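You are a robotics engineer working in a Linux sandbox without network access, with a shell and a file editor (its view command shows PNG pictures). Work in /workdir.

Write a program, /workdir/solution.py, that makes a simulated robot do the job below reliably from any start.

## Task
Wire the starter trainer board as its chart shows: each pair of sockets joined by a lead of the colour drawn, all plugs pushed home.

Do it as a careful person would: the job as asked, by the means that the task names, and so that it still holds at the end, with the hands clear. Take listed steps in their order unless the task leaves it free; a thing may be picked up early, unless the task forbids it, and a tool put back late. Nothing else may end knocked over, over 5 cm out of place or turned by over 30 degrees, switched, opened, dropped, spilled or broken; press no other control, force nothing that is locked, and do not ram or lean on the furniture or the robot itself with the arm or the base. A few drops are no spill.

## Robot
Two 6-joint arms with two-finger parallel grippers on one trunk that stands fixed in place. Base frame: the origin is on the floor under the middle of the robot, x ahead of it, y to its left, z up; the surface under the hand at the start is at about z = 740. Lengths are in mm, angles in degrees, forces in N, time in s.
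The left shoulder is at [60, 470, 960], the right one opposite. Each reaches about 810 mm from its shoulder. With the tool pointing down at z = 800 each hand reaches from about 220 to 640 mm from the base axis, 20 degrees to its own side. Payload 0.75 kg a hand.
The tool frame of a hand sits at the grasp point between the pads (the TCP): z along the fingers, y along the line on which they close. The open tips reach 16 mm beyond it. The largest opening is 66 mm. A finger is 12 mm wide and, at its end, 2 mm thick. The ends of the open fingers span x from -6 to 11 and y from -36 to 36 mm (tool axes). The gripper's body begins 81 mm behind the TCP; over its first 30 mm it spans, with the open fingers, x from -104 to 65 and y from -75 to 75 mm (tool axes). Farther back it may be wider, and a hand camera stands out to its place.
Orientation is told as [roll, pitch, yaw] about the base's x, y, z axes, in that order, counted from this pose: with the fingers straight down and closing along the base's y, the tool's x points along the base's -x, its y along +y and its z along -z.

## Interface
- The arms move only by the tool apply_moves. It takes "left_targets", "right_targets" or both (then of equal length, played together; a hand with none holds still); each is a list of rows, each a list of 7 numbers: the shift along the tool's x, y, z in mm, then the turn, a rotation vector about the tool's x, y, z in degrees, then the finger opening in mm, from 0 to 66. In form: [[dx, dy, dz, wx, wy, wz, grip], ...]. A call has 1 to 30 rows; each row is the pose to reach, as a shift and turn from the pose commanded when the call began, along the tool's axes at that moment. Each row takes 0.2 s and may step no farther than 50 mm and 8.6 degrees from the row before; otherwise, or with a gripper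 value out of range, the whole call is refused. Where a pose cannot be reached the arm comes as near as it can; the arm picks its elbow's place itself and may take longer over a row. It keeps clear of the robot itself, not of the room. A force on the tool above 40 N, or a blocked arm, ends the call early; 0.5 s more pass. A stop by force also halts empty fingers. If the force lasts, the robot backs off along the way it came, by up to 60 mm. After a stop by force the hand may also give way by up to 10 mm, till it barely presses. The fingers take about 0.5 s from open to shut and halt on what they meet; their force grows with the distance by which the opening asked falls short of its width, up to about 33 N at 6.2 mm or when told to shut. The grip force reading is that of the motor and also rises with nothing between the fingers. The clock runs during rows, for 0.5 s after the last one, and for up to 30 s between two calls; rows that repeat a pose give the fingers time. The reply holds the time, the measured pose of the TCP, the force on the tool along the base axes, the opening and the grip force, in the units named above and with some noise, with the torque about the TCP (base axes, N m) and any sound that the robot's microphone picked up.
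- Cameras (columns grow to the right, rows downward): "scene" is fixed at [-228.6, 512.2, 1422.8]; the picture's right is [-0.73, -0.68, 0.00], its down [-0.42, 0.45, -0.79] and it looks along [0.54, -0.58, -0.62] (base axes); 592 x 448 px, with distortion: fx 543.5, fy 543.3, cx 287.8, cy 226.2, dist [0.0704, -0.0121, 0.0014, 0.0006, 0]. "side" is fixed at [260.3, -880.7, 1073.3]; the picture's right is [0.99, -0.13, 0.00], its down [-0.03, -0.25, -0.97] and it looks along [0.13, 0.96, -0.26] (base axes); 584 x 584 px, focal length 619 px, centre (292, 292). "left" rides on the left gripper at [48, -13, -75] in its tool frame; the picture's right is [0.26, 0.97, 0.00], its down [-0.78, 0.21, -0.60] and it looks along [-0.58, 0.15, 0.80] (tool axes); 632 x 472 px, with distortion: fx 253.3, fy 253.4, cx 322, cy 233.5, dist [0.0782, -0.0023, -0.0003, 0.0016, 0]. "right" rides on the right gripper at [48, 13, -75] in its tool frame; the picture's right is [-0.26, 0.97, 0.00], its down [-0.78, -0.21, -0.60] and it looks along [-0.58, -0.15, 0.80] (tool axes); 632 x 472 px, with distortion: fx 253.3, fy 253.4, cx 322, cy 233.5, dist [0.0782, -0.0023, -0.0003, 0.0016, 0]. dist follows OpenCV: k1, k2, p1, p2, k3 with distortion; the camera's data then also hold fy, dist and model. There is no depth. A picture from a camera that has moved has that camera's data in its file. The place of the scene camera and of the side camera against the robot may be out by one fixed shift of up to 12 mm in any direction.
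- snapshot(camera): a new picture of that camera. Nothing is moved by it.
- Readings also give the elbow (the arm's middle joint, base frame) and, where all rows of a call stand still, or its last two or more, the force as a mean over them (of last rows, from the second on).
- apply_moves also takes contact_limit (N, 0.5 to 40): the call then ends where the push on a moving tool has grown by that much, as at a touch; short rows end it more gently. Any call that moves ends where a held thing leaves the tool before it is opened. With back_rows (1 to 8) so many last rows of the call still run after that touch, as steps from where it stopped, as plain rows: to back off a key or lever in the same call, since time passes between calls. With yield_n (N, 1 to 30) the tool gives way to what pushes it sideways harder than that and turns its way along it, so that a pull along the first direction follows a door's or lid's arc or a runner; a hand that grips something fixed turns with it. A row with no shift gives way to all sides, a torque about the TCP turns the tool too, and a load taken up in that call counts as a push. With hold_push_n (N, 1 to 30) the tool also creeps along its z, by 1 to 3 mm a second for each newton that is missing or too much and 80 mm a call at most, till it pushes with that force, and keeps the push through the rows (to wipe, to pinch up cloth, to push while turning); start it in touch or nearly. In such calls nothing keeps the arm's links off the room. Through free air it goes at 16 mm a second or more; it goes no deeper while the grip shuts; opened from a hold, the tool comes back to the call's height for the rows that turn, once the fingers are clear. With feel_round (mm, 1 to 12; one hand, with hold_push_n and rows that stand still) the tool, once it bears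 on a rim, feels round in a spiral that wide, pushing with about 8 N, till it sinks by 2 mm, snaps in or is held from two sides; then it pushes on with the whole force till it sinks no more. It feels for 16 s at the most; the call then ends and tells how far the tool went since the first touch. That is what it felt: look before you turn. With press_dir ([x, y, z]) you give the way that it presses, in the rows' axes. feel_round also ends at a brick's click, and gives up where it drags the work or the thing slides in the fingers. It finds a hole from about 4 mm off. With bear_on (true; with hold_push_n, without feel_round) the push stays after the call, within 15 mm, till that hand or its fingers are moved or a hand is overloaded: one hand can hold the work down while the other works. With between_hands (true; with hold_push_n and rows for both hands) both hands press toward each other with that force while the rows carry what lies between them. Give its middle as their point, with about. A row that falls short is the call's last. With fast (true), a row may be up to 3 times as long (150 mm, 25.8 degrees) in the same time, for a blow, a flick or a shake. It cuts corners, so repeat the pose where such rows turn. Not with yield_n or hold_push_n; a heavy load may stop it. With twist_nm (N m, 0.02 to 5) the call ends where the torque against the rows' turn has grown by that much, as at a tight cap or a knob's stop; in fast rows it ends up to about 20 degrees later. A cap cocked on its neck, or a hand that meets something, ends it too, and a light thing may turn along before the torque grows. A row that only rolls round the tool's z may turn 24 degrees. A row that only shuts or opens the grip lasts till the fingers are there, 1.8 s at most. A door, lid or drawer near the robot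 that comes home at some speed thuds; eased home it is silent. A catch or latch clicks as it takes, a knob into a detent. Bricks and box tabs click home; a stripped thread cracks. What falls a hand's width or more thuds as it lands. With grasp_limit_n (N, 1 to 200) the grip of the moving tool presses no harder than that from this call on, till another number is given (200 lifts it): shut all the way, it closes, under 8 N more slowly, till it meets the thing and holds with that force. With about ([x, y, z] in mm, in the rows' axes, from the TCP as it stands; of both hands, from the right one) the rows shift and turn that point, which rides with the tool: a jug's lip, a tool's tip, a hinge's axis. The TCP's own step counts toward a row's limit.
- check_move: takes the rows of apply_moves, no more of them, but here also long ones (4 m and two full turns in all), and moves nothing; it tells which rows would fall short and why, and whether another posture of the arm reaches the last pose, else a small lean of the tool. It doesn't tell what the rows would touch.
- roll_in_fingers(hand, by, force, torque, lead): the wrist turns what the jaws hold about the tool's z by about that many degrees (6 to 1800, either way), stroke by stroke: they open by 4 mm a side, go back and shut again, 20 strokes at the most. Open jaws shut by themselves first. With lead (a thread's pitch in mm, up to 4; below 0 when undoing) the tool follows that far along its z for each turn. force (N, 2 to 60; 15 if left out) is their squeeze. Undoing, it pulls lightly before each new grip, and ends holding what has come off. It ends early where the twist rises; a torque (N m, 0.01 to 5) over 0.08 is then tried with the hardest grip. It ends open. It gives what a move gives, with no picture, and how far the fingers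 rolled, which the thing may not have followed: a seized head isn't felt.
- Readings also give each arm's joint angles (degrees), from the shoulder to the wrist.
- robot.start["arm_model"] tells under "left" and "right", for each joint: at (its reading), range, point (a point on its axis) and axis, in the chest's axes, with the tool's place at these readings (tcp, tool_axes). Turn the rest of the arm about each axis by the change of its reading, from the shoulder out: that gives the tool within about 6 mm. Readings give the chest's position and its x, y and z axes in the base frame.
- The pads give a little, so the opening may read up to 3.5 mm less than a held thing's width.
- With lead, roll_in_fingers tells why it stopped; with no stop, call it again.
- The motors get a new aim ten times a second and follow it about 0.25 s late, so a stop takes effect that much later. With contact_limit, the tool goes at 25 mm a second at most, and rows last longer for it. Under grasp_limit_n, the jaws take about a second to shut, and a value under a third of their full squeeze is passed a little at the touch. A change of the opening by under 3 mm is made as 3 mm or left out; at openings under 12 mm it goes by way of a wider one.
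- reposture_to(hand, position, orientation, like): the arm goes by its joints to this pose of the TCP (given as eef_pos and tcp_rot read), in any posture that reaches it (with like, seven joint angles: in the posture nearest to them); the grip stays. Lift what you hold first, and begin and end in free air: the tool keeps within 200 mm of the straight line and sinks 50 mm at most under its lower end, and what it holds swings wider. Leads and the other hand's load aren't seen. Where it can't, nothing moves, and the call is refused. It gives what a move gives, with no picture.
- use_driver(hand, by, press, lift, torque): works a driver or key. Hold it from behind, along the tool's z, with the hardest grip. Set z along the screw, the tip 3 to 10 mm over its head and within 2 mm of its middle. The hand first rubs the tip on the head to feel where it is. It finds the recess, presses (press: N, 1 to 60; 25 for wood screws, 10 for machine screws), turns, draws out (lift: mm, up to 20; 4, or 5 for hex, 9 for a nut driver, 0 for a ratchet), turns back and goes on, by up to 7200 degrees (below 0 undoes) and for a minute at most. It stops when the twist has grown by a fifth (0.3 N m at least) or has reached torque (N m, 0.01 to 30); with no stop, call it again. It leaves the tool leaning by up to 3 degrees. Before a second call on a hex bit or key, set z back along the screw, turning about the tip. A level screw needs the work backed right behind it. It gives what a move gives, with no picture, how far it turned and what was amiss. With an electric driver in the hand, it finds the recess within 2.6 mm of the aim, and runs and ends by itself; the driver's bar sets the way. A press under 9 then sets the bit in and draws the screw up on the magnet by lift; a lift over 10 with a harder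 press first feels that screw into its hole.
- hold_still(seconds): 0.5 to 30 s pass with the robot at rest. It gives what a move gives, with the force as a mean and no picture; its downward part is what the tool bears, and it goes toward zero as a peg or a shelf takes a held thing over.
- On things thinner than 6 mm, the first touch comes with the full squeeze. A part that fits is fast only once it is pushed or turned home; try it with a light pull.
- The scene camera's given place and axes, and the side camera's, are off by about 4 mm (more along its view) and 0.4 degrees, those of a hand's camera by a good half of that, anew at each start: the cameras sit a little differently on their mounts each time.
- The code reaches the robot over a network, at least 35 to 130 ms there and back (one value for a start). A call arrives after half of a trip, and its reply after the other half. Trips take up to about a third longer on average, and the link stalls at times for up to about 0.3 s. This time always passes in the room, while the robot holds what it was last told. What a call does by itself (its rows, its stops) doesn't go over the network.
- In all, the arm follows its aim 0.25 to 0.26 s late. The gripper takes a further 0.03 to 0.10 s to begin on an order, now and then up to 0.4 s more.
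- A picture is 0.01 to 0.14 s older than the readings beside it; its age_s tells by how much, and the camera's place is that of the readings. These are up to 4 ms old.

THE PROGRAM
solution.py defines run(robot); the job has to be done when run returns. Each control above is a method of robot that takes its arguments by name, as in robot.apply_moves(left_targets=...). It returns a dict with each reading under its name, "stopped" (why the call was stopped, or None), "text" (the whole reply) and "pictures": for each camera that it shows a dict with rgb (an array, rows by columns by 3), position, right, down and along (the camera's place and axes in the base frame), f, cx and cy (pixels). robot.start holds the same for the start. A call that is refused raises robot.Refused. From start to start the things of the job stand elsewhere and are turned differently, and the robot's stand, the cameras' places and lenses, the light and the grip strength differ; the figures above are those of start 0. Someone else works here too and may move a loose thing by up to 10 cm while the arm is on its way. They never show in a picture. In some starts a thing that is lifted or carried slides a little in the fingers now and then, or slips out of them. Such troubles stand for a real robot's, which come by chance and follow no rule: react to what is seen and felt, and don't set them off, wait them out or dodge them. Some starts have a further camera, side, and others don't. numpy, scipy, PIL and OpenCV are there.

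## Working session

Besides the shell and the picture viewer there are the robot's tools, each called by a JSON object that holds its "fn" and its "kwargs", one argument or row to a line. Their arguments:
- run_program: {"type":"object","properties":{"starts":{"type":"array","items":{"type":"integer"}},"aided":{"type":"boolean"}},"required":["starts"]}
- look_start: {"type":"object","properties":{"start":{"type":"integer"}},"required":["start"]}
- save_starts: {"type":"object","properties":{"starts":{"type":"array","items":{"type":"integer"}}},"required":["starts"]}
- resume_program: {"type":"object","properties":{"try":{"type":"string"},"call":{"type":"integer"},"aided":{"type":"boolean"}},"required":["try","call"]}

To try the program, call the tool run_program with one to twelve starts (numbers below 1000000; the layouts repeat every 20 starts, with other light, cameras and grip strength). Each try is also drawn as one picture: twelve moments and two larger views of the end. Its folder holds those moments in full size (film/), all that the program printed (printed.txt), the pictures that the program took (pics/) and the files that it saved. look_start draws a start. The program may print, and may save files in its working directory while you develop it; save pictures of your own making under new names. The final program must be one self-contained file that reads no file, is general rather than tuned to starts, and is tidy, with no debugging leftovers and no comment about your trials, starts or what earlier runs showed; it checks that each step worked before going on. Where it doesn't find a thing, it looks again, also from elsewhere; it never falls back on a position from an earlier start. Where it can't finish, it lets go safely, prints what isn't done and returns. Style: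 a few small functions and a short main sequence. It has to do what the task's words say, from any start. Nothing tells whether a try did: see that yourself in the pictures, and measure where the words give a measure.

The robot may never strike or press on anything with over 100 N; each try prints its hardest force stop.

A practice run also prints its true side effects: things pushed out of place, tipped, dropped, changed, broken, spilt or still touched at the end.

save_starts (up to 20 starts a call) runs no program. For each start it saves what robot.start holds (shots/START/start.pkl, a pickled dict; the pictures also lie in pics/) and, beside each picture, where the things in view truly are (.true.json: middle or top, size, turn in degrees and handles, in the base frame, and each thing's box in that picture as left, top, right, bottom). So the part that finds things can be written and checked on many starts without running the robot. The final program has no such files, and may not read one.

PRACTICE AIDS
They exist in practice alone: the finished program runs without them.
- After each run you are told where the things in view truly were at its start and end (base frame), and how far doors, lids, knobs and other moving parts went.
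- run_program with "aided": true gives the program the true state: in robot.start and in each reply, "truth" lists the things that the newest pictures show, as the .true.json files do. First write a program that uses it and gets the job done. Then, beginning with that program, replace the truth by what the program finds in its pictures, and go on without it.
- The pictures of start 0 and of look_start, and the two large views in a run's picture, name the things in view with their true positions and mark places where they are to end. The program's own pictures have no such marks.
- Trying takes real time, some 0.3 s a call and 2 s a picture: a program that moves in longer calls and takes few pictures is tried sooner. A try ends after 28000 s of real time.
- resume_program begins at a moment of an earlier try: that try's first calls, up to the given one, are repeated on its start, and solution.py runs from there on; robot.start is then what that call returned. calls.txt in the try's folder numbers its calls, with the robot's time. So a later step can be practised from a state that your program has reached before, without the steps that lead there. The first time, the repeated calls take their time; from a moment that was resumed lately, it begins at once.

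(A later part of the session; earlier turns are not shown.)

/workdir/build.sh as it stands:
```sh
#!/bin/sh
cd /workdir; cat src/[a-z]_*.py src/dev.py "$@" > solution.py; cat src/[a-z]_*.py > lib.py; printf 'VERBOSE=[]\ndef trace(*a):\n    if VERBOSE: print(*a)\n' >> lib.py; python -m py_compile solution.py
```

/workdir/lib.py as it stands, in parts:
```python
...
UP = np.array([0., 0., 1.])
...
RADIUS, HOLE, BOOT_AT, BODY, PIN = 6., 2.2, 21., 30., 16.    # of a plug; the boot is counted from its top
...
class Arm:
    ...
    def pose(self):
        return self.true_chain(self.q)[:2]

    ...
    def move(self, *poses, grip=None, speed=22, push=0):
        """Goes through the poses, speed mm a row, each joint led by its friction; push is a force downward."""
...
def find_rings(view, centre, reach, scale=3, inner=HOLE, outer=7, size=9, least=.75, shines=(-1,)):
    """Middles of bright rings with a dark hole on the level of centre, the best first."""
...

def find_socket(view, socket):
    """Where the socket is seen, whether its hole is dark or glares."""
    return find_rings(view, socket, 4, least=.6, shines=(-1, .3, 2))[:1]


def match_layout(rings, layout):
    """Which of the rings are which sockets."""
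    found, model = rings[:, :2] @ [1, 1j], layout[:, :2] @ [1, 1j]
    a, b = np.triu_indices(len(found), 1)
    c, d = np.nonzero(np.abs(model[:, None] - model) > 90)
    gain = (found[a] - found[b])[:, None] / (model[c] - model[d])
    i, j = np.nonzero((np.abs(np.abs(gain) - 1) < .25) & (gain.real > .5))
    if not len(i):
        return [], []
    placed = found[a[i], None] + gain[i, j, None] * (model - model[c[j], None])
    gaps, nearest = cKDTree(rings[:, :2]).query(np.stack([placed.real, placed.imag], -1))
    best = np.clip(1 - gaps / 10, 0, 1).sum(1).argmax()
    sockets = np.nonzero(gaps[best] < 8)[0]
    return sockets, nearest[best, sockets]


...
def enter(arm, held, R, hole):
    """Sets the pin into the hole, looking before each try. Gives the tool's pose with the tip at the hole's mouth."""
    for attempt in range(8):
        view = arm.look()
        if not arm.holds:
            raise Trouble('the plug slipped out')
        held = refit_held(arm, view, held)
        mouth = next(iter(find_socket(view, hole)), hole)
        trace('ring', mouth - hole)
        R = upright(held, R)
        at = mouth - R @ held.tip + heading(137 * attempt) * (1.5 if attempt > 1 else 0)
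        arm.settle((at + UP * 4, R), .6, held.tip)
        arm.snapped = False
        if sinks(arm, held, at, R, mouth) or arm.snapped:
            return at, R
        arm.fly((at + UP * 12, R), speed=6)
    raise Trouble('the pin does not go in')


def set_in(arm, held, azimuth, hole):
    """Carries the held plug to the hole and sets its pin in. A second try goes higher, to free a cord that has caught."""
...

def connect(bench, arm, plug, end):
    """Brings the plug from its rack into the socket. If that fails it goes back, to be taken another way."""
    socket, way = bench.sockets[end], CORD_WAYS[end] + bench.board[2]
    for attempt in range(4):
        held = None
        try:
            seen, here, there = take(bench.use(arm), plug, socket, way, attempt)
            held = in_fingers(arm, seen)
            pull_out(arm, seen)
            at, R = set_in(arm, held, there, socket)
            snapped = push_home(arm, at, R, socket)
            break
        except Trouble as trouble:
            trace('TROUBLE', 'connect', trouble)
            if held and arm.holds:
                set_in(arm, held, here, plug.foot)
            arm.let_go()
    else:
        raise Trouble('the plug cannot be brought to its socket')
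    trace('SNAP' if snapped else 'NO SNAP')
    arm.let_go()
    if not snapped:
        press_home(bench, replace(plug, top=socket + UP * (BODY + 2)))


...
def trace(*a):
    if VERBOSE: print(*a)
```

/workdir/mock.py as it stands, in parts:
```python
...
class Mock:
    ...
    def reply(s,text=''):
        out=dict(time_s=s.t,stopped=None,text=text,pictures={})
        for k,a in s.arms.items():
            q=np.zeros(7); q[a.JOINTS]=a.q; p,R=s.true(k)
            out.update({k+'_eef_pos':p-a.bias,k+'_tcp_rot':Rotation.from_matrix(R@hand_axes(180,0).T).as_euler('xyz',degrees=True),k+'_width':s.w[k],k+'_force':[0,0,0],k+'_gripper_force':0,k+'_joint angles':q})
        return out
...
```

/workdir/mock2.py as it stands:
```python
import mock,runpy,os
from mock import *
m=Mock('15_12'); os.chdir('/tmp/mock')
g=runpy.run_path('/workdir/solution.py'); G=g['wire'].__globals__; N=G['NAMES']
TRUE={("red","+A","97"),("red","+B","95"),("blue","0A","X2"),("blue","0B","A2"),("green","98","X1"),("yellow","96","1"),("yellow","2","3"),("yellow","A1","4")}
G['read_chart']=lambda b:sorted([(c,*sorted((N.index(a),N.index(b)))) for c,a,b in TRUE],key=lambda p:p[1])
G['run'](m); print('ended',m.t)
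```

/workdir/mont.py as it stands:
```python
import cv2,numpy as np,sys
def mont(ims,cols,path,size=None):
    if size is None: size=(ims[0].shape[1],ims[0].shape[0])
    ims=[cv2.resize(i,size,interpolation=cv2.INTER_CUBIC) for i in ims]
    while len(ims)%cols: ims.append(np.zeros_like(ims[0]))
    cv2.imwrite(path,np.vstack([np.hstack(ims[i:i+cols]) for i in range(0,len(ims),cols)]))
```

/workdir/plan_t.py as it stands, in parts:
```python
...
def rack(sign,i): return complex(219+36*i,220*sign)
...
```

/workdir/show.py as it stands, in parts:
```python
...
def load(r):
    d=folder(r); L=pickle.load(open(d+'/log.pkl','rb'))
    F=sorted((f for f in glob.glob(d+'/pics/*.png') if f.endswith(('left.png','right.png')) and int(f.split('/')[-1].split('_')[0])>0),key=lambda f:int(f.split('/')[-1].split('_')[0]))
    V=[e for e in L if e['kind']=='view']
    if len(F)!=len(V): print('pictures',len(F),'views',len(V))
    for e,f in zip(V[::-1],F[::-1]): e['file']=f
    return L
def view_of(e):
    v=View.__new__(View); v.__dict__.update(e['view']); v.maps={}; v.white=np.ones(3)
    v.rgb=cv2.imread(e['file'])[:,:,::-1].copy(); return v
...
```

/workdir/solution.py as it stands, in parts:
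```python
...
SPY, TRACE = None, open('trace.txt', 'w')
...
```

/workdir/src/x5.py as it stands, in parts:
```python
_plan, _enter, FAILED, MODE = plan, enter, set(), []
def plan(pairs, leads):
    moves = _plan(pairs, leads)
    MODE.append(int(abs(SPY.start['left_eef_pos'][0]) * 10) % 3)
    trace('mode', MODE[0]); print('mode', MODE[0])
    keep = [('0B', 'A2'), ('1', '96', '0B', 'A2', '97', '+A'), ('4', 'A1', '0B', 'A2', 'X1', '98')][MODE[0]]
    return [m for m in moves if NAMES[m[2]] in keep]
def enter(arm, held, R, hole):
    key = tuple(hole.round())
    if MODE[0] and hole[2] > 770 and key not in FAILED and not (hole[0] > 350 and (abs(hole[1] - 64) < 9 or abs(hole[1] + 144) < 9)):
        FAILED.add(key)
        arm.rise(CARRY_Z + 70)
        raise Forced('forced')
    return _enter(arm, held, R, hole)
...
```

View /workdir/v/a.png

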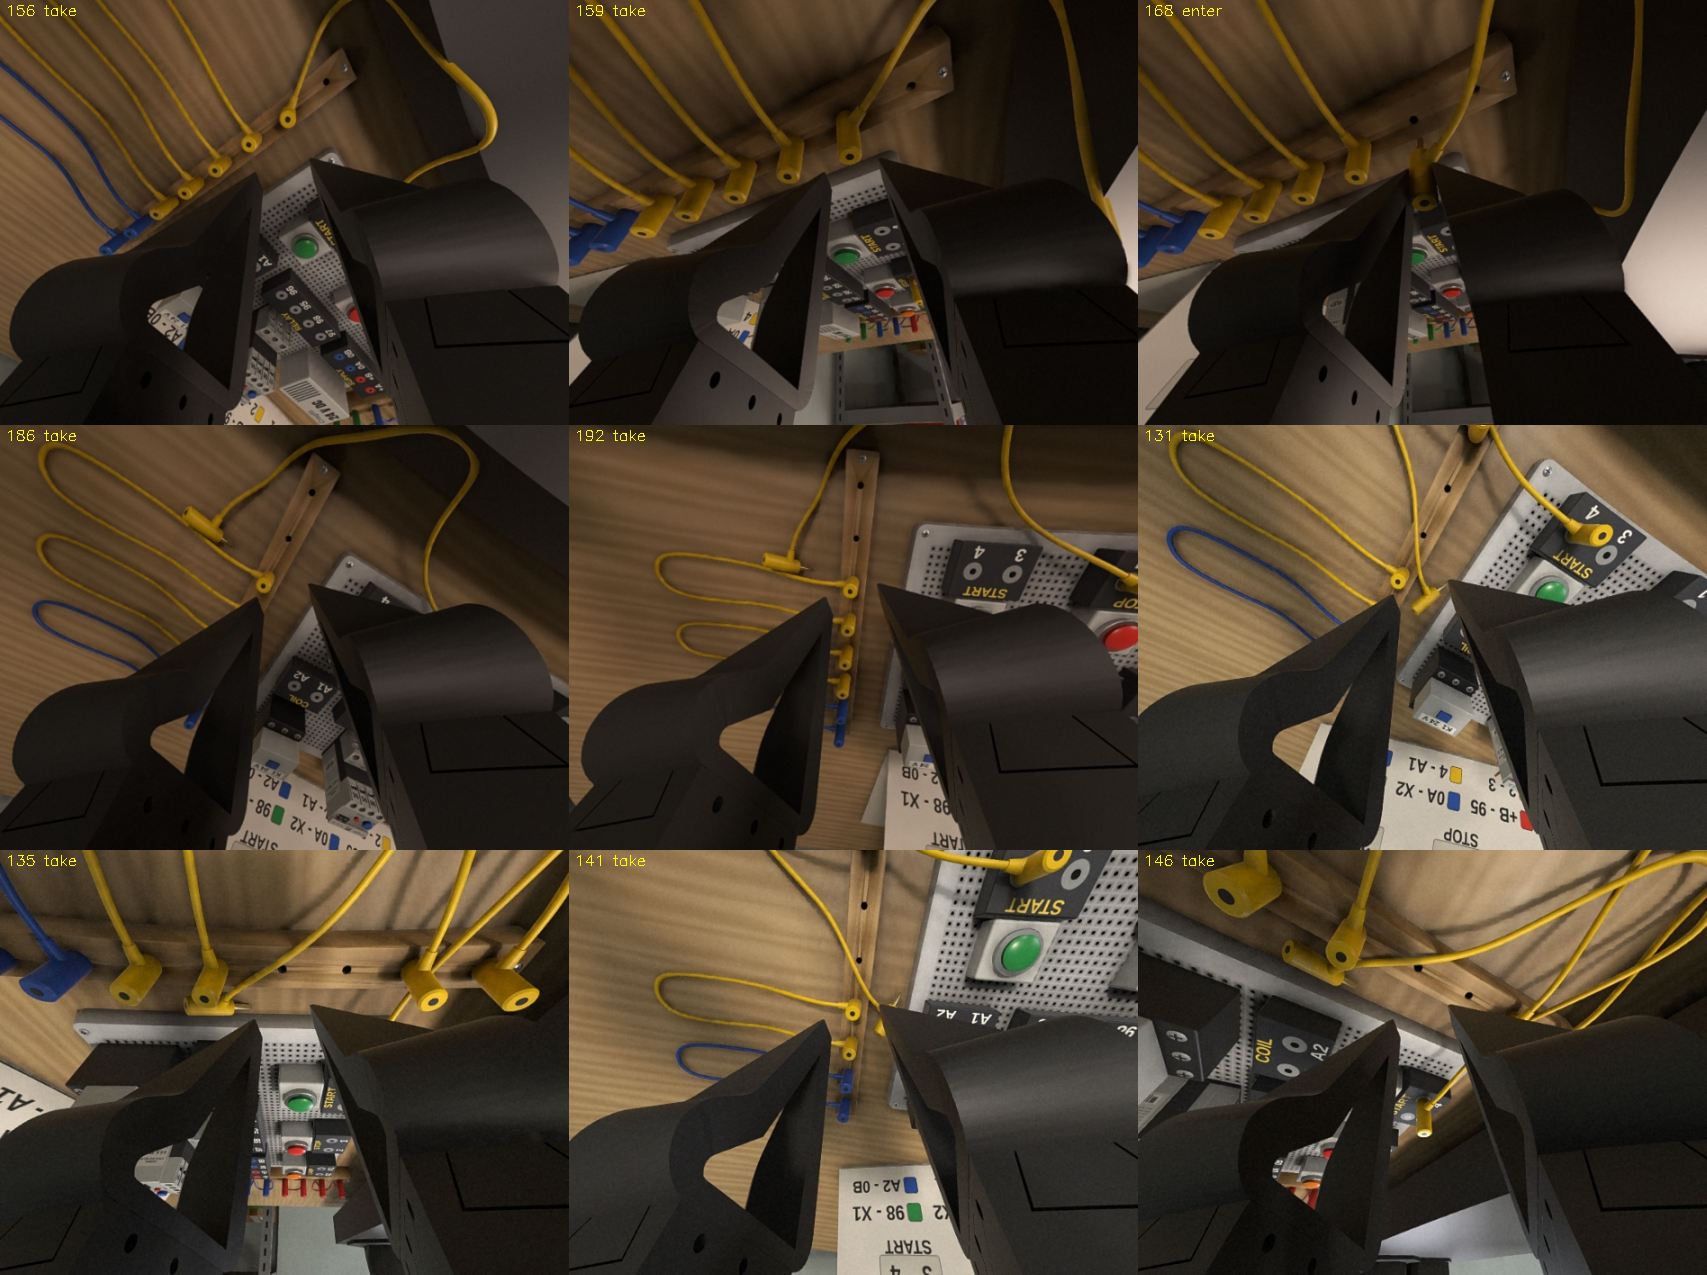

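```bash
cd /workdir && cat > rackhole_t.py <<'E'
from show import *
for s in (314,316,302,303,307,309,311,313):
    L=load(f'21_{s}'); last=None; back=False
    for e in L:
        if e['kind']=='trace' and e['args'][0]=='locate':
            a=e['args']; foot=a[1]-a[2]*BODY; last=(foot, foot-a[4])
        if e['kind']=='trace' and e['args'][0]=='TROUBLE' and e['args'][1]=='connect': back=True
        if e['kind']=='view' and back:
            back=False
            if e['tag']!='enter': continue
            v=view_of(e)
            out=[]
            for size in (4,5,6):
                f=find_rings(v,last[0],4,outer=99,size=size,least=.6)
                out.append((f[0]-last[0])[:2].round(1) if len(f) else None)
            print(s,e['n'],'survey-seen',(last[1]-last[0])[:2].round(1),out,len(find_socket(v,last[0])))
E
python rackhole_t.py
```

```text
314 57 survey-seen [ 2.  -0.6] [array([ 0.4, -0.3]), array([ 0.4, -0.3]), array([ 0.4, -0.3])] 0
314 111 survey-seen [ 0.8 -0.3] [array([-0.9, -1.1]), array([-0.9, -1. ]), array([-0.9, -1. ])] 0
314 268 survey-seen [-2.2  0.3] [array([-3.5,  0.2]), array([-3.5,  0.2]), array([-3.5,  0.1])] 0
314 405 survey-seen [-1.3 -0.1] [array([-2.2, -0.2]), array([-2.2, -0.2]), array([-2.2, -0.2])] 0
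316 58 survey-seen [-0.3 -0.1] [array([0.4, 0.1]), array([0.4, 0.1]), array([0.4, 0.1])] 0
316 118 survey-seen [-0.9 -0. ] [array([-0.2, -0.7]), array([-0.2, -0.7]), array([-0.2, -0.7])] 0
316 258 survey-seen [-0.9 -0.1] [array([-2.2,  0.2]), array([-2.2,  0.2]), array([-2.2,  0.2])] 0
316 309 survey-seen [-0.7 -0. ] [array([-1.7, -0.2]), array([-1.7, -0.2]), array([-1.7, -0.2])] 0
302 60 survey-seen [-0.5 -0.2] [array([ 0.5, -0.2]), array([ 0.5, -0.2]), array([ 0.5, -0.2])] 0
302 113 survey-seen [-1.4 -0.2] [array([-0.5, -0.5]), array([-0.5, -0.5]), array([-0.5, -0.5])] 0
302 250 survey-seen [-1.3  0. ] [array([-1.4, -0.5]), array([-1.4, -0.5]), array([-1.4, -0.5])] 0
302 367 survey-seen [-2.3  1.5] [array([-2.2, -0.6]), array([-2.2, -0.6]), array([-2.2, -0.6])] 0
303 62 survey-seen [-2.   0.4] [array([ 0.2, -0.5]), array([ 0.2, -0.6]), array([ 0.1, -0.6])] 0
303 220 survey-seen [-1.9  0.8] [array([-0.2, -0.3]), array([-0.2, -0.3]), array([-0.2, -0.3])] 0
303 393 survey-seen [-0.8 -0.5] [array([ 0.4, -0.1]), array([ 0.4, -0.2]), array([ 0.4, -0.2])] 0
303 443 survey-seen [-1.  -0.1] [array([0.6, 0.2]), array([0.6, 0.2]), array([0.6, 0.2])] 0
307 65 survey-seen [ 0.2 -1.1] [array([-0.4, -0.3]), array([-0.4, -0.4]), array([-0.4, -0.4])] 0
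307 117 survey-seen [ 1.6 -3.7] [array([-0.7, -0.5]), array([-0.7, -0.5]), array([-0.7, -0.5])] 0
307 348 survey-seen [-0.8 -0. ] [array([-0.1,  0.2]), array([-0.2,  0.1]), array([-0.2,  0.1])] 0
307 401 survey-seen [-1.4 -0.7] [array([-0.5, -0.8]), array([-0.5, -0.9]), array([-0.5, -0.9])] 0
309 61 survey-seen [-1.3 -0.3] [array([-0.3, -0.6]), array([-0.4, -0.7]), array([-0.4, -0.7])] 0
309 116 survey-seen [-1.5 -0.8] [array([-0.9, -1.1]), array([-0.9, -1.1]), array([-0.9, -1.1])] 0
309 230 survey-seen [-0.3 -0.2] [array([ 0.5, -0.9]), array([ 0.5, -0.9]), array([ 0.5, -0.9])] 0
309 296 survey-seen [1.2 0.9] [array([0.1, 0.4]), array([0.1, 0.4]), array([0.1, 0.4])] 0
311 61 survey-seen [-0.5  0.3] [array([0.4, 0. ]), array([ 0.3, -0. ]), array([ 0.3, -0. ])] 0
311 168 survey-seen [-1.5 -0.8] [array([-0.4, -0.8]), array([-0.4, -0.8]), array([-0.4, -0.8])] 0
311 279 survey-seen [-0.9  0.1] [array([ 0.2, -0.1]), array([ 0.2, -0.1]), array([ 0.1, -0.1])] 0
311 359 survey-seen [-0.2  0.1] [array([ 0.6, -0.1]), array([ 0.6, -0.2]), array([ 0.6, -0.2])] 0
313 59 survey-seen [-0.8 -0.3] [array([ 0.1, -0.3]), array([ 0.1, -0.3]), array([ 0.1, -0.3])] 0
313 116 survey-seen [-1.2 -0.3] [array([-0.5, -0.6]), array([-0.5, -0.6]), array([-0.5, -0.7])] 0
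313 234 survey-seen [-1.1 -0.1] [array([-2.,  0.]), array([-2.,  0.]), array([-2.1, -0. ])] 0
313 295 survey-seen [-1.3  1.2] [array([-2.3, -0.9]), array([-2.3, -0.9]), array([-2.3, -0.9])] 0
```

```bash
cd /workdir && sed -n 176,190p runs/021_start311/calls.txt | cut -c1-200; for s in 314 316 302 303 307 309 311 313; do awk '/TROUBLE connect forced/{p=1} p && /push t12/{print FILENAME, $0; p=0}' runs/021_start$s/trace.txt | cut -c1-120; done; cat src/x4.py
```

```text
176 248.4 s apply_moves
177 249.4 s apply_moves
178 250.6 s apply_moves
179 251.6 s apply_moves
180 252.8 s apply_moves
181 253.7 s apply_moves
182 254.9 s apply_moves
183 256.5 s apply_moves
184 257.9 s apply_moves
185 260.1 s apply_moves
186 260.2 s snapshot
187 261.3 s apply_moves
188 262.3 s apply_moves
189 263.9 s apply_moves
190 264.9 s apply_moves
runs/021_start314/trace.txt [68 113s] push t12 [ -2.34  -0.24 -11.07] [-0.3, 0.0, 5.5] 32.9 False
runs/021_start314/trace.txt [156 223s] push t12 [ -1.03  -0.69 -10.75] [-1.0, -1.5, 5.9] 33.2 False
runs/021_start314/trace.txt [353 482s] push t12 [ -3.25   2.74 -16.97] [-1.4, 0.2, 5.8] 32.5 False
runs/021_start314/trace.txt [417 577s] push t12 [ -2.44   1.04 -17.41] [-3.6, 5.0, 7.7] 33.0 False
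runs/021_start316/trace.txt [70 112s] push t12 [ -1.77  -1.89 -10.96] [6.3, 6.5, 7.5] 33.0 False
runs/021_start316/trace.txt [125 185s] push t12 [ -0.07  -0.97 -10.37] [0.6, -0.8, 5.8] 32.6 False
runs/021_start316/trace.txt [263 373s] push t12 [ -2.08   2.34 -16.1 ] [8.5, -5.0, 6.4] 33.1 False
runs/021_start316/trace.txt [314 447s] push t12 [ -2.19   0.66 -16.93] [5.9, -4.6, 9.6] 33.5 False
runs/021_start302/trace.txt [64 106s] push t12 [ -1.78  -2.46 -11.61] [4.8, 5.1, 7.0] 32.9 False
runs/021_start302/trace.txt [121 182s] push t12 [  0.32  -1.34 -10.48] [-1.6, -3.2, 4.2] 32.4 False
runs/021_start302/trace.txt [294 408s] push t12 [ -2.17   1.75 -16.75] [9.3, -3.6, 15.1] 32.6 False
runs/021_start302/trace.txt [371 509s] push t12 [ -2.43  -0.45 -13.18] [-3.8, 0.7, 13.7] 32.7 False
runs/021_start303/trace.txt [176 222s] push t12 [ 0.55  0.06 -9.42] [-2.9, 0.1, 5.8] 33.2 False
runs/021_start303/trace.txt [267 336s] push t12 [ 0.33 -0.52 -9.83] [4.0, 1.0, 4.9] 33.0 False
runs/021_start303/trace.txt [398 524s] push t12 [  0.31   0.95 -10.13] [2.8, -4.2, 4.7] 33.3 False
runs/021_start303/trace.txt [479 627s] push t12 [ -2.21   1.46 -10.26] [-3.9, 0.0, 5.5] 33.2 False
runs/021_start307/trace.txt [71 115s] push t12 [-1.37  0.18 -9.24] [4.5, 7.8, 6.2] 29.3 False
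runs/021_start307/trace.txt [237 306s] push t12 [-3.38 -0.24 -8.65] [3.2, 9.3, 4.1] 29.2 False
runs/021_start307/trace.txt [354 486s] push t12 [  0.25   0.67 -10.43] [-1.0, -1.0, 7.0] 28.5 False
runs/021_start307/trace.txt [405 569s] push t12 [ -1.46   1.28 -10.22] [-1.2, -2.1, 5.7] 28.9 False
runs/021_start309/trace.txt [65 109s] push t12 [  0.1    0.08 -12.12] [-1.5, -3.4, 3.4] 32.7 False
runs/021_start309/trace.txt [125 190s] push t12 [ -0.56  -1.64 -10.12] [2.8, 0.5, 5.4] 33.0 False
runs/021_start309/trace.txt [234 354s] push t12 [ 0.18  0.62 -9.14] [5.9, -7.9, 7.7] 33.0 False
runs/021_start309/trace.txt [300 446s] push t12 [ -1.46  -0.14 -10.75] [4.9, -7.6, 7.0] 32.4 False
runs/021_start311/trace.txt [117 164s] push t12 [ -0.52  -0.06 -10.89] [-2.2, -0.5, 5.8] 27.3 False
runs/021_start311/trace.txt [180 253s] push t12 [  0.06  -1.22 -11.46] [6.1, 2.8, 7.1] 27.0 False
runs/021_start311/trace.txt [285 408s] push t12 [ 0.16  0.76 -9.26] [3.8, -7.5, 7.1] 26.9 False
runs/021_start311/trace.txt [383 527s] push t12 [-0.25  0.07 -9.76] [-2.5, 3.4, 3.7] 26.6 False
runs/021_start313/trace.txt [71 116s] push t12 [-0.72 -1.6  -8.76] [4.1, 2.3, 5.8] 30.5 False
runs/021_start313/trace.txt [125 191s] push t12 [  0.6   -1.26 -10.22] [8.1, 5.4, 6.8] 29.8 False
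runs/021_start313/trace.txt [247 374s] push t12 [ -1.54   0.97 -15.07] [6.3, -1.6, 6.6] 29.7 False
runs/021_start313/trace.txt [302 456s] push t12 [ -2.58  -0.4  -12.86] [6.8, -4.8, 6.2] 29.9 False

def run(robot):
    global SPY
    SPY = Spy(robot)
    bench = Bench(SPY)
    left, right = bench.arms
    park(left)
    for arm in (right, left):
        for p, az, lean in (([440, 0, 950], 180, 58), ([400, 30, 980], 170, 48)):
            pose = (np.array(p) * [1., arm.sign, 1], hand_axes(az * arm.sign, lean))
            ok = arm.reaches(pose)
            trace('chart', arm.side, p, ok)
            if ok:
                arm.fly(pose)
                arm.look()
        if arm is right:
            park(arm)
    pickle.dump(LOG, open('log.pkl', 'wb'))
```

```bash
cd /workdir && python - <<'E'
import re
p='src/c_vision.py'; s=open(p).read()
old=s[s.index('def find_socket'):s.index('def match_layout')]
new='''def find_hole(view, hole):
    """Where the hole is seen near its place: a socket's, dark or glaring, or a plain one in a rack."""
    ringed, plain = find_rings(view, hole, 4, least=.6, shines=(-1, .3, 2)), find_rings(view, hole, 4, outer=99, size=5)
    return [*ringed, *plain, hole][0]


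'''
s=s.replace(old,new); open(p,'w').write(s)
p='src/e_steps.py'; s=open(p).read()
s=s.replace("mouth = next(iter(find_socket(view, hole)), hole)","mouth = find_hole(view, hole)")
s=s.replace('''def connect(bench''','''def put_back(arm, held, azimuth, hole):
    """Sets the held plug all the way into its hole in the rack."""
    at, R = set_in(arm, held, azimuth, hole)
    arm.move((at - UP * PIN, R), speed=3, push=8)
    trace('put back', arm.pose[0] - at, arm.reply[arm.side + '_force'])


def connect(bench''')
s=s.replace("set_in(arm, held, here, plug.foot)","put_back(arm, held, here, seen.foot)")
open(p,'w').write(s)
s=open('src/x5.py').read()
s=s.replace("MODE.append(int(abs(SPY.start['left_eef_pos'][0]) * 10) % 3)","MODE.append(1)").replace("""[('0B', 'A2'), ('1', '96', '0B', 'A2', '97', '+A'), ('4', 'A1', '0B', 'A2', 'X1', '98')][MODE[0]]""","('1', '96', '4', 'A1', '3', '2', 'X1', '98')").replace("trace('mode', MODE[0]); print('mode', MODE[0])","pass")
s=s.replace("if MODE[0] and hole[2] > 770 and key not in FAILED and not (hole[0] > 350 and (abs(hole[1] - 64) < 9 or abs(hole[1] + 144) < 9)):","if hole[2] > 770 and key not in FAILED and (hole[0] > 350 or abs(hole[1] - 15) < 9):")
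open('src/x6.py','w').write(s)
E
cat src/x6.py; grep -n "find_socket" -r src *.py | grep -v "^lib.py\|^solution.py"; ./build.sh && timeout 500 python mock2.py | tail -3; ./build.sh src/x6.py
```

```text
_plan, _enter, FAILED, MODE = plan, enter, set(), []
def plan(pairs, leads):
    moves = _plan(pairs, leads)
    MODE.append(1)
    pass
    keep = ('1', '96', '4', 'A1', '3', '2', 'X1', '98')
    return [m for m in moves if NAMES[m[2]] in keep]
def enter(arm, held, R, hole):
    key = tuple(hole.round())
    if hole[2] > 770 and key not in FAILED and (hole[0] > 350 or abs(hole[1] - 15) < 9):
        FAILED.add(key)
        arm.rise(CARRY_Z + 70)
        raise Forced('forced')
    return _enter(arm, held, R, hole)
class Forced(Exception):
    pass
_set_in = set_in
def set_in(*a):
    try:
        return _set_in(*a)
    except Forced:
        raise Trouble('forced')
def unseen(bench, moves):
    return []
rackhole_t.py:16:            print(s,e['n'],'survey-seen',(last[1]-last[0])[:2].round(1),out,len(find_socket(v,last[0])))
Not done: no plug is seen in socket X1.
Not done: no plug is seen in socket 98.
ended 583.4999999999975
```

```bash
cd /workdir && grep -h "] ring" runs/020_*/trace.txt | wc -l; grep -c "ring \[0. 0. 0.\]" runs/020_*/trace.txt runs/019_*/trace.txt | grep -v ":0"
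```

```text
0
runs/020_start406/trace.txt:1
runs/020_start407/trace.txt:1
runs/020_start409/trace.txt:1
runs/019_start310/trace.txt:3
```

{"fn": "run_program", "kwargs": {
  "starts": [311,316,314,307,303,302]
}}

```text
start 311: the program ran to its end; ended at 675 s after 490 calls; force stops 0; side effects: none; picture: runs/022_start311/film.png
truly, at the start (base frame, mm): red patch lead middle [237.0, 323.0, 750.0]; red banana plug middle [219.0, 220.0, 769.0], turned 180.0 degrees; red banana plug middle [255.0, 220.0, 769.0], turned 180.0 degrees; red patch lead middle [309.0, 323.0, 750.0]; red banana plug middle [291.0, 220.0, 769.0], turned 180.0 degrees; red banana plug middle [327.0, 220.0, 769.0], turned 180.0 degrees; blue patch lead middle [381.0, 323.0, 750.0]; blue banana plug middle [363.0, 220.0, 769.0], turned 180.0 degrees; blue banana plug middle [399.0, 220.0, 769.0], turned 180.0 degrees; green patch lead middle [453.0, 323.0, 750.0]; green banana plug middle [435.0, 220.0, 769.0], turned 180.0 degrees; green banana plug middle [471.0, 220.0, 769.0], turned 180.0 degrees; yellow patch lead middle [237.0, -323.0, 750.0]; yellow banana plug middle [219.0, -220.0, 769.0], turned 0.0 degrees; yellow banana plug middle [255.0, -220.0, 769.0], turned 0.0 degrees; yellow patch lead middle [309.0, -323.0, 750.0]
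truly, at the end (base frame, mm): red patch lead middle [237.0, 323.0, 750.0]; red banana plug middle [219.0, 220.0, 769.0], turned 180.0 degrees; red banana plug middle [255.0, 220.0, 769.0], turned 180.0 degrees; red patch lead middle [308.0, 322.0, 750.0]; red banana plug middle [291.0, 220.0, 769.0], turned -178.0 degrees; red banana plug middle [328.0, 219.0, 769.0], turned -179.0 degrees; blue patch lead middle [381.0, 323.0, 750.0]; blue banana plug middle [363.0, 220.0, 769.0], turned -180.0 degrees; blue banana plug middle [399.0, 220.0, 769.0], turned -179.0 degrees; green patch lead middle [402.0, 161.0, 772.0]; green banana plug middle [270.0, 95.0, 785.0], turned 125.0 degrees; green banana plug middle [492.0, 174.0, 756.0], turned -150.0 degrees; yellow patch lead middle [273.0, -125.0, 761.0]; yellow banana plug middle [270.0, -15.0, 785.0], turned -32.0 degrees; yellow banana plug middle [374.0, -66.0, 785.0], turned -32.0 degrees; yellow patch lead middle [293.0, -200.0, 772.0]
81 ('TROUBLE', 'connect', Trouble('forced'))
176 ('TROUBLE', 'connect', Trouble('forced'))
254 ('TROUBLE', 'connect', Trouble('forced'))
343 ('TROUBLE', 'connect', Trouble('forced'))
401 ('TROUBLE', 'set_in', Trouble('the pin does not go in'))
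484 ('TROUBLE', 'set_in', Trouble('the pin does not go in'))
Not done: the green plug for socket 98; the pin does not go in.

start 316: the program ran to its end; ended at 682 s after 468 calls; force stops 1, the hardest at 41 N; side effects: none; picture: runs/022_start316/film.png
truly, at the start (base frame, mm): red patch lead middle [237.0, 323.0, 750.0]; red banana plug middle [219.0, 220.0, 769.0], turned 180.0 degrees; red banana plug middle [255.0, 220.0, 769.0], turned 180.0 degrees; red patch lead middle [309.0, 323.0, 750.0]; red banana plug middle [291.0, 220.0, 769.0], turned 180.0 degrees; red banana plug middle [327.0, 220.0, 769.0], turned 180.0 degrees; blue patch lead middle [381.0, 323.0, 750.0]; blue banana plug middle [363.0, 220.0, 769.0], turned 180.0 degrees; blue banana plug middle [399.0, 220.0, 769.0], turned 180.0 degrees; green patch lead middle [453.0, 323.0, 750.0]; green banana plug middle [435.0, 220.0, 769.0], turned 180.0 degrees; green banana plug middle [471.0, 220.0, 769.0], turned 180.0 degrees; yellow patch lead middle [237.0, -323.0, 750.0]; yellow banana plug middle [219.0, -220.0, 769.0], turned 0.0 degrees; yellow banana plug middle [255.0, -220.0, 769.0], turned 0.0 degrees; yellow patch lead middle [309.0, -323.0, 750.0]
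truly, at the end (base frame, mm): red patch lead middle [237.0, 323.0, 750.0]; red banana plug middle [219.0, 220.0, 769.0], turned 180.0 degrees; red banana plug middle [255.0, 220.0, 769.0], turned 180.0 degrees; red patch lead middle [309.0, 322.0, 750.0]; red banana plug middle [291.0, 220.0, 769.0], turned -178.0 degrees; red banana plug middle [328.0, 219.0, 769.0], turned 180.0 degrees; blue patch lead middle [381.0, 323.0, 750.0]; blue banana plug middle [363.0, 219.0, 769.0], turned 179.0 degrees; blue banana plug middle [399.0, 220.0, 769.0], turned -180.0 degrees; green patch lead middle [390.0, 114.0, 788.0]; green banana plug middle [270.0, 95.0, 785.0], turned 123.0 degrees; green banana plug middle [374.0, -10.0, 785.0], turned 133.0 degrees; yellow patch lead middle [273.0, -125.0, 761.0]; yellow banana plug middle [270.0, -15.0, 785.0], turned -31.0 degrees; yellow banana plug middle [374.0, -66.0, 785.0], turned -32.0 degrees; yellow patch lead middle [296.0, -212.0, 770.0]
121 ('TROUBLE', 'connect', Trouble('forced'))
205 ('TROUBLE', 'connect', Trouble('forced'))
308 ('TROUBLE', 'connect', Trouble('forced'))
350 ('NO SNAP',)
410 ('TROUBLE', 'connect', Trouble('forced'))

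start 314: the program ran to its end; ended at 975 s after 749 calls; force stops 0; side effects: none; picture: runs/022_start314/film.png
truly, at the start (base frame, mm): red patch lead middle [237.0, 323.0, 750.0]; red banana plug middle [219.0, 220.0, 769.0], turned 180.0 degrees; red banana plug middle [255.0, 220.0, 769.0], turned 180.0 degrees; red patch lead middle [309.0, 323.0, 750.0]; red banana plug middle [291.0, 220.0, 769.0], turned 180.0 degrees; red banana plug middle [327.0, 220.0, 769.0], turned 180.0 degrees; blue patch lead middle [381.0, 323.0, 750.0]; blue banana plug middle [363.0, 220.0, 769.0], turned 180.0 degrees; blue banana plug middle [399.0, 220.0, 769.0], turned 180.0 degrees; green patch lead middle [453.0, 323.0, 750.0]; green banana plug middle [435.0, 220.0, 769.0], turned 180.0 degrees; green banana plug middle [471.0, 220.0, 769.0], turned 180.0 degrees; yellow patch lead middle [237.0, -323.0, 750.0]; yellow banana plug middle [219.0, -220.0, 769.0], turned 0.0 degrees; yellow banana plug middle [255.0, -220.0, 769.0], turned 0.0 degrees; yellow patch lead middle [309.0, -323.0, 750.0]
truly, at the end (base frame, mm): red patch lead middle [237.0, 323.0, 750.0]; red banana plug middle [219.0, 220.0, 769.0], turned 180.0 degrees; red banana plug middle [255.0, 220.0, 769.0], turned 180.0 degrees; red patch lead middle [308.0, 322.0, 750.0]; red banana plug middle [291.0, 220.0, 769.0], turned -178.0 degrees; red banana plug middle [327.0, 219.0, 769.0], turned -180.0 degrees; blue patch lead middle [381.0, 323.0, 750.0]; blue banana plug middle [363.0, 220.0, 769.0], turned -180.0 degrees; blue banana plug middle [399.0, 220.0, 769.0], turned -179.0 degrees; green patch lead middle [386.0, 116.0, 789.0]; green banana plug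 middle [270.0, 95.0, 785.0], turned 124.0 degrees; green banana plug middle [374.0, -10.0, 785.0], turned 138.0 degrees; yellow patch lead middle [272.0, -124.0, 761.0]; yellow banana plug middle [270.0, -15.0, 785.0], turned -32.0 degrees; yellow banana plug middle [374.0, -66.0, 785.0], turned -32.0 degrees; yellow patch lead middle [297.0, -211.0, 772.0]
82 ('TROUBLE', 'connect', Trouble('forced'))
165 ('TROUBLE', 'connect', Trouble('forced'))
243 ('TROUBLE', 'connect', Trouble('forced'))
264 ('TROUBLE', 'connect', Trouble('the plug is not seen'))
337 ('TROUBLE', 'set_in', Trouble('the pin does not go in'))
394 ('TROUBLE', 'set_in', Trouble('the pin does not go in'))
394 ('TROUBLE', 'connect', Trouble('the pin does not go in'))
465 ('TROUBLE', 'set_in', Trouble('the pin does not go in'))
529 ('TROUBLE', 'set_in', Trouble('the pin does not go in'))
Not done: the yellow plug for socket 2; the pin does not go in.
582 ('TROUBLE', 'connect', Trouble('forced'))
727 ('NO SNAP',)

start 307: the program ran to its end; ended at 632 s after 450 calls; force stops 0; side effects: none; picture: runs/022_start307/film.png
truly, at the start (base frame, mm): red patch lead middle [237.0, 323.0, 750.0]; red banana plug middle [219.0, 220.0, 769.0], turned 180.0 degrees; red banana plug middle [255.0, 220.0, 769.0], turned 180.0 degrees; red patch lead middle [309.0, 323.0, 750.0]; red banana plug middle [291.0, 220.0, 769.0], turned 180.0 degrees; red banana plug middle [327.0, 220.0, 769.0], turned 180.0 degrees; blue patch lead middle [381.0, 323.0, 750.0]; blue banana plug middle [363.0, 220.0, 769.0], turned 180.0 degrees; blue banana plug middle [399.0, 220.0, 769.0], turned 180.0 degrees; green patch lead middle [453.0, 323.0, 750.0]; green banana plug middle [435.0, 220.0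, 769.0], turned 180.0 degrees; green banana plug middle [471.0, 220.0, 769.0], turned 180.0 degrees; yellow patch lead middle [237.0, -323.0, 750.0]; yellow banana plug middle [219.0, -220.0, 769.0], turned 0.0 degrees; yellow banana plug middle [255.0, -220.0, 769.0], turned 0.0 degrees; yellow patch lead middle [309.0, -323.0, 750.0]
truly, at the end (base frame, mm): red patch lead middle [237.0, 323.0, 750.0]; red banana plug middle [219.0, 220.0, 769.0], turned 180.0 degrees; red banana plug middle [255.0, 220.0, 769.0], turned 180.0 degrees; red patch lead middle [308.0, 322.0, 750.0]; red banana plug middle [291.0, 220.0, 769.0], turned -178.0 degrees; red banana plug middle [328.0, 219.0, 769.0], turned -179.0 degrees; blue patch lead middle [381.0, 323.0, 750.0]; blue banana plug middle [363.0, 220.0, 769.0], turned 180.0 degrees; blue banana plug middle [399.0, 220.0, 769.0], turned -179.0 degrees; green patch lead middle [404.0, 162.0, 771.0]; green banana plug middle [270.0, 95.0, 785.0], turned 123.0 degrees; green banana plug middle [497.0, 178.0, 755.0], turned -142.0 degrees; yellow patch lead middle [266.0, -123.0, 766.0]; yellow banana plug middle [270.0, -15.0, 785.0], turned -19.0 degrees; yellow banana plug middle [374.0, -66.0, 785.0], turned -61.0 degrees; yellow patch lead middle [299.0, -212.0, 770.0]
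86 ('TROUBLE', 'connect', Trouble('forced'))
169 ('TROUBLE', 'connect', Trouble('forced'))
244 ('TROUBLE', 'connect', Trouble('forced'))
328 ('TROUBLE', 'connect', Trouble('forced'))
376 ('TROUBLE', 'set_in', Trouble('the pin does not go in'))
444 ('TROUBLE', 'set_in', Trouble('the pin does not go in'))
Not done: the green plug for socket 98; the pin does not go in.

start 303: the program ran to its end; ended at 662 s after 471 calls; force stops 0; side effects: none; picture: runs/022_start303/film.png
truly, at the start (base frame, mm): red patch lead middle [237.0, 323.0, 750.0]; red banana plug middle [219.0, 220.0, 769.0], turned -180.0 degrees; red banana plug middle [255.0, 220.0, 769.0], turned 180.0 degrees; red patch lead middle [309.0, 323.0, 750.0]; red banana plug middle [291.0, 220.0, 769.0], turned -180.0 degrees; red banana plug middle [327.0, 220.0, 769.0], turned 180.0 degrees; blue patch lead middle [381.0, 323.0, 750.0]; blue banana plug middle [363.0, 220.0, 769.0], turned -180.0 degrees; blue banana plug middle [399.0, 220.0, 769.0], turned 180.0 degrees; green patch lead middle [453.0, 323.0, 750.0]; green banana plug middle [435.0, 220.0, 769.0], turned -180.0 degrees; green banana plug middle [471.0, 220.0, 769.0], turned 180.0 degrees; yellow patch lead middle [237.0, -323.0, 750.0]; yellow banana plug middle [219.0, -220.0, 769.0], turned 0.0 degrees; yellow banana plug middle [255.0, -220.0, 769.0], turned 0.0 degrees; yellow patch lead middle [309.0, -323.0, 750.0]
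truly, at the end (base frame, mm): red patch lead middle [237.0, 323.0, 750.0]; red banana plug middle [219.0, 220.0, 769.0], turned -180.0 degrees; red banana plug middle [255.0, 220.0, 769.0], turned 180.0 degrees; red patch lead middle [308.0, 323.0, 750.0]; red banana plug middle [291.0, 220.0, 769.0], turned -178.0 degrees; red banana plug middle [327.0, 219.0, 769.0], turned -179.0 degrees; blue patch lead middle [381.0, 323.0, 750.0]; blue banana plug middle [363.0, 220.0, 769.0], turned -180.0 degrees; blue banana plug middle [399.0, 220.0, 769.0], turned -179.0 degrees; green patch lead middle [387.0, 114.0, 790.0]; green banana plug middle [270.0, 95.0, 785.0], turned 121.0 degrees; green banana plug middle [374.0, -10.0, 785.0], turned 133.0 degrees; yellow patch lead middle [277.0, -127.0, 763.0]; yellow banana plug middle [270.0, -15.0, 785.0], turned -18.0 degrees; yellow banana plug middle [374.0, -66.0, 785.0], turned -60.0 degrees; yellow patch lead middle [291.0, -200.0, 771.0]
81 ('TROUBLE', 'connect', Trouble('forced'))
179 ('TROUBLE', 'connect', Trouble('forced'))
259 ('TROUBLE', 'connect', Trouble('forced'))
393 ('TROUBLE', 'connect', Trouble('forced'))
446 ('NO SNAP',)

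start 302: the program ran to its end; ended at 622 s after 438 calls; force stops 0; side effects: none; picture: runs/022_start302/film.png
truly, at the start (base frame, mm): red patch lead middle [237.0, 323.0, 750.0]; red banana plug middle [219.0, 220.0, 769.0], turned 180.0 degrees; red banana plug middle [255.0, 220.0, 769.0], turned 180.0 degrees; red patch lead middle [309.0, 323.0, 750.0]; red banana plug middle [291.0, 220.0, 769.0], turned 180.0 degrees; red banana plug middle [327.0, 220.0, 769.0], turned 180.0 degrees; blue patch lead middle [381.0, 323.0, 750.0]; blue banana plug middle [363.0, 220.0, 769.0], turned 180.0 degrees; blue banana plug middle [399.0, 220.0, 769.0], turned 180.0 degrees; green patch lead middle [453.0, 323.0, 750.0]; green banana plug middle [435.0, 220.0, 769.0], turned 180.0 degrees; green banana plug middle [471.0, 220.0, 769.0], turned 180.0 degrees; yellow patch lead middle [237.0, -323.0, 750.0]; yellow banana plug middle [219.0, -220.0, 769.0], turned 0.0 degrees; yellow banana plug middle [255.0, -220.0, 769.0], turned 0.0 degrees; yellow patch lead middle [309.0, -323.0, 750.0]
truly, at the end (base frame, mm): red patch lead middle [237.0, 323.0, 750.0]; red banana plug middle [219.0, 220.0, 769.0], turned 180.0 degrees; red banana plug middle [255.0, 220.0, 769.0], turned 180.0 degrees; red patch lead middle [309.0, 322.0, 750.0]; red banana plug middle [291.0, 220.0, 769.0], turned -178.0 degrees; red banana plug middle [328.0, 219.0, 769.0], turned 179.0 degrees; blue patch lead middle [381.0, 323.0, 750.0]; blue banana plug middle [363.0, 220.0, 769.0], turned 180.0 degrees; blue banana plug middle [399.0, 220.0, 769.0], turned -179.0 degrees; green patch lead middle [387.0, 114.0, 790.0]; green banana plug middle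 [270.0, 95.0, 785.0], turned 122.0 degrees; green banana plug middle [374.0, -10.0, 785.0], turned 132.0 degrees; yellow patch lead middle [261.0, -118.0, 766.0]; yellow banana plug middle [270.0, -15.0, 785.0], turned -41.0 degrees; yellow banana plug middle [374.0, -66.0, 785.0], turned -51.0 degrees; yellow patch lead middle [296.0, -213.0, 769.0]
92 ('TROUBLE', 'connect', Trouble('forced'))
186 ('TROUBLE', 'connect', Trouble('forced'))
274 ('TROUBLE', 'connect', Trouble('forced'))
380 ('TROUBLE', 'connect', Trouble('forced'))
```

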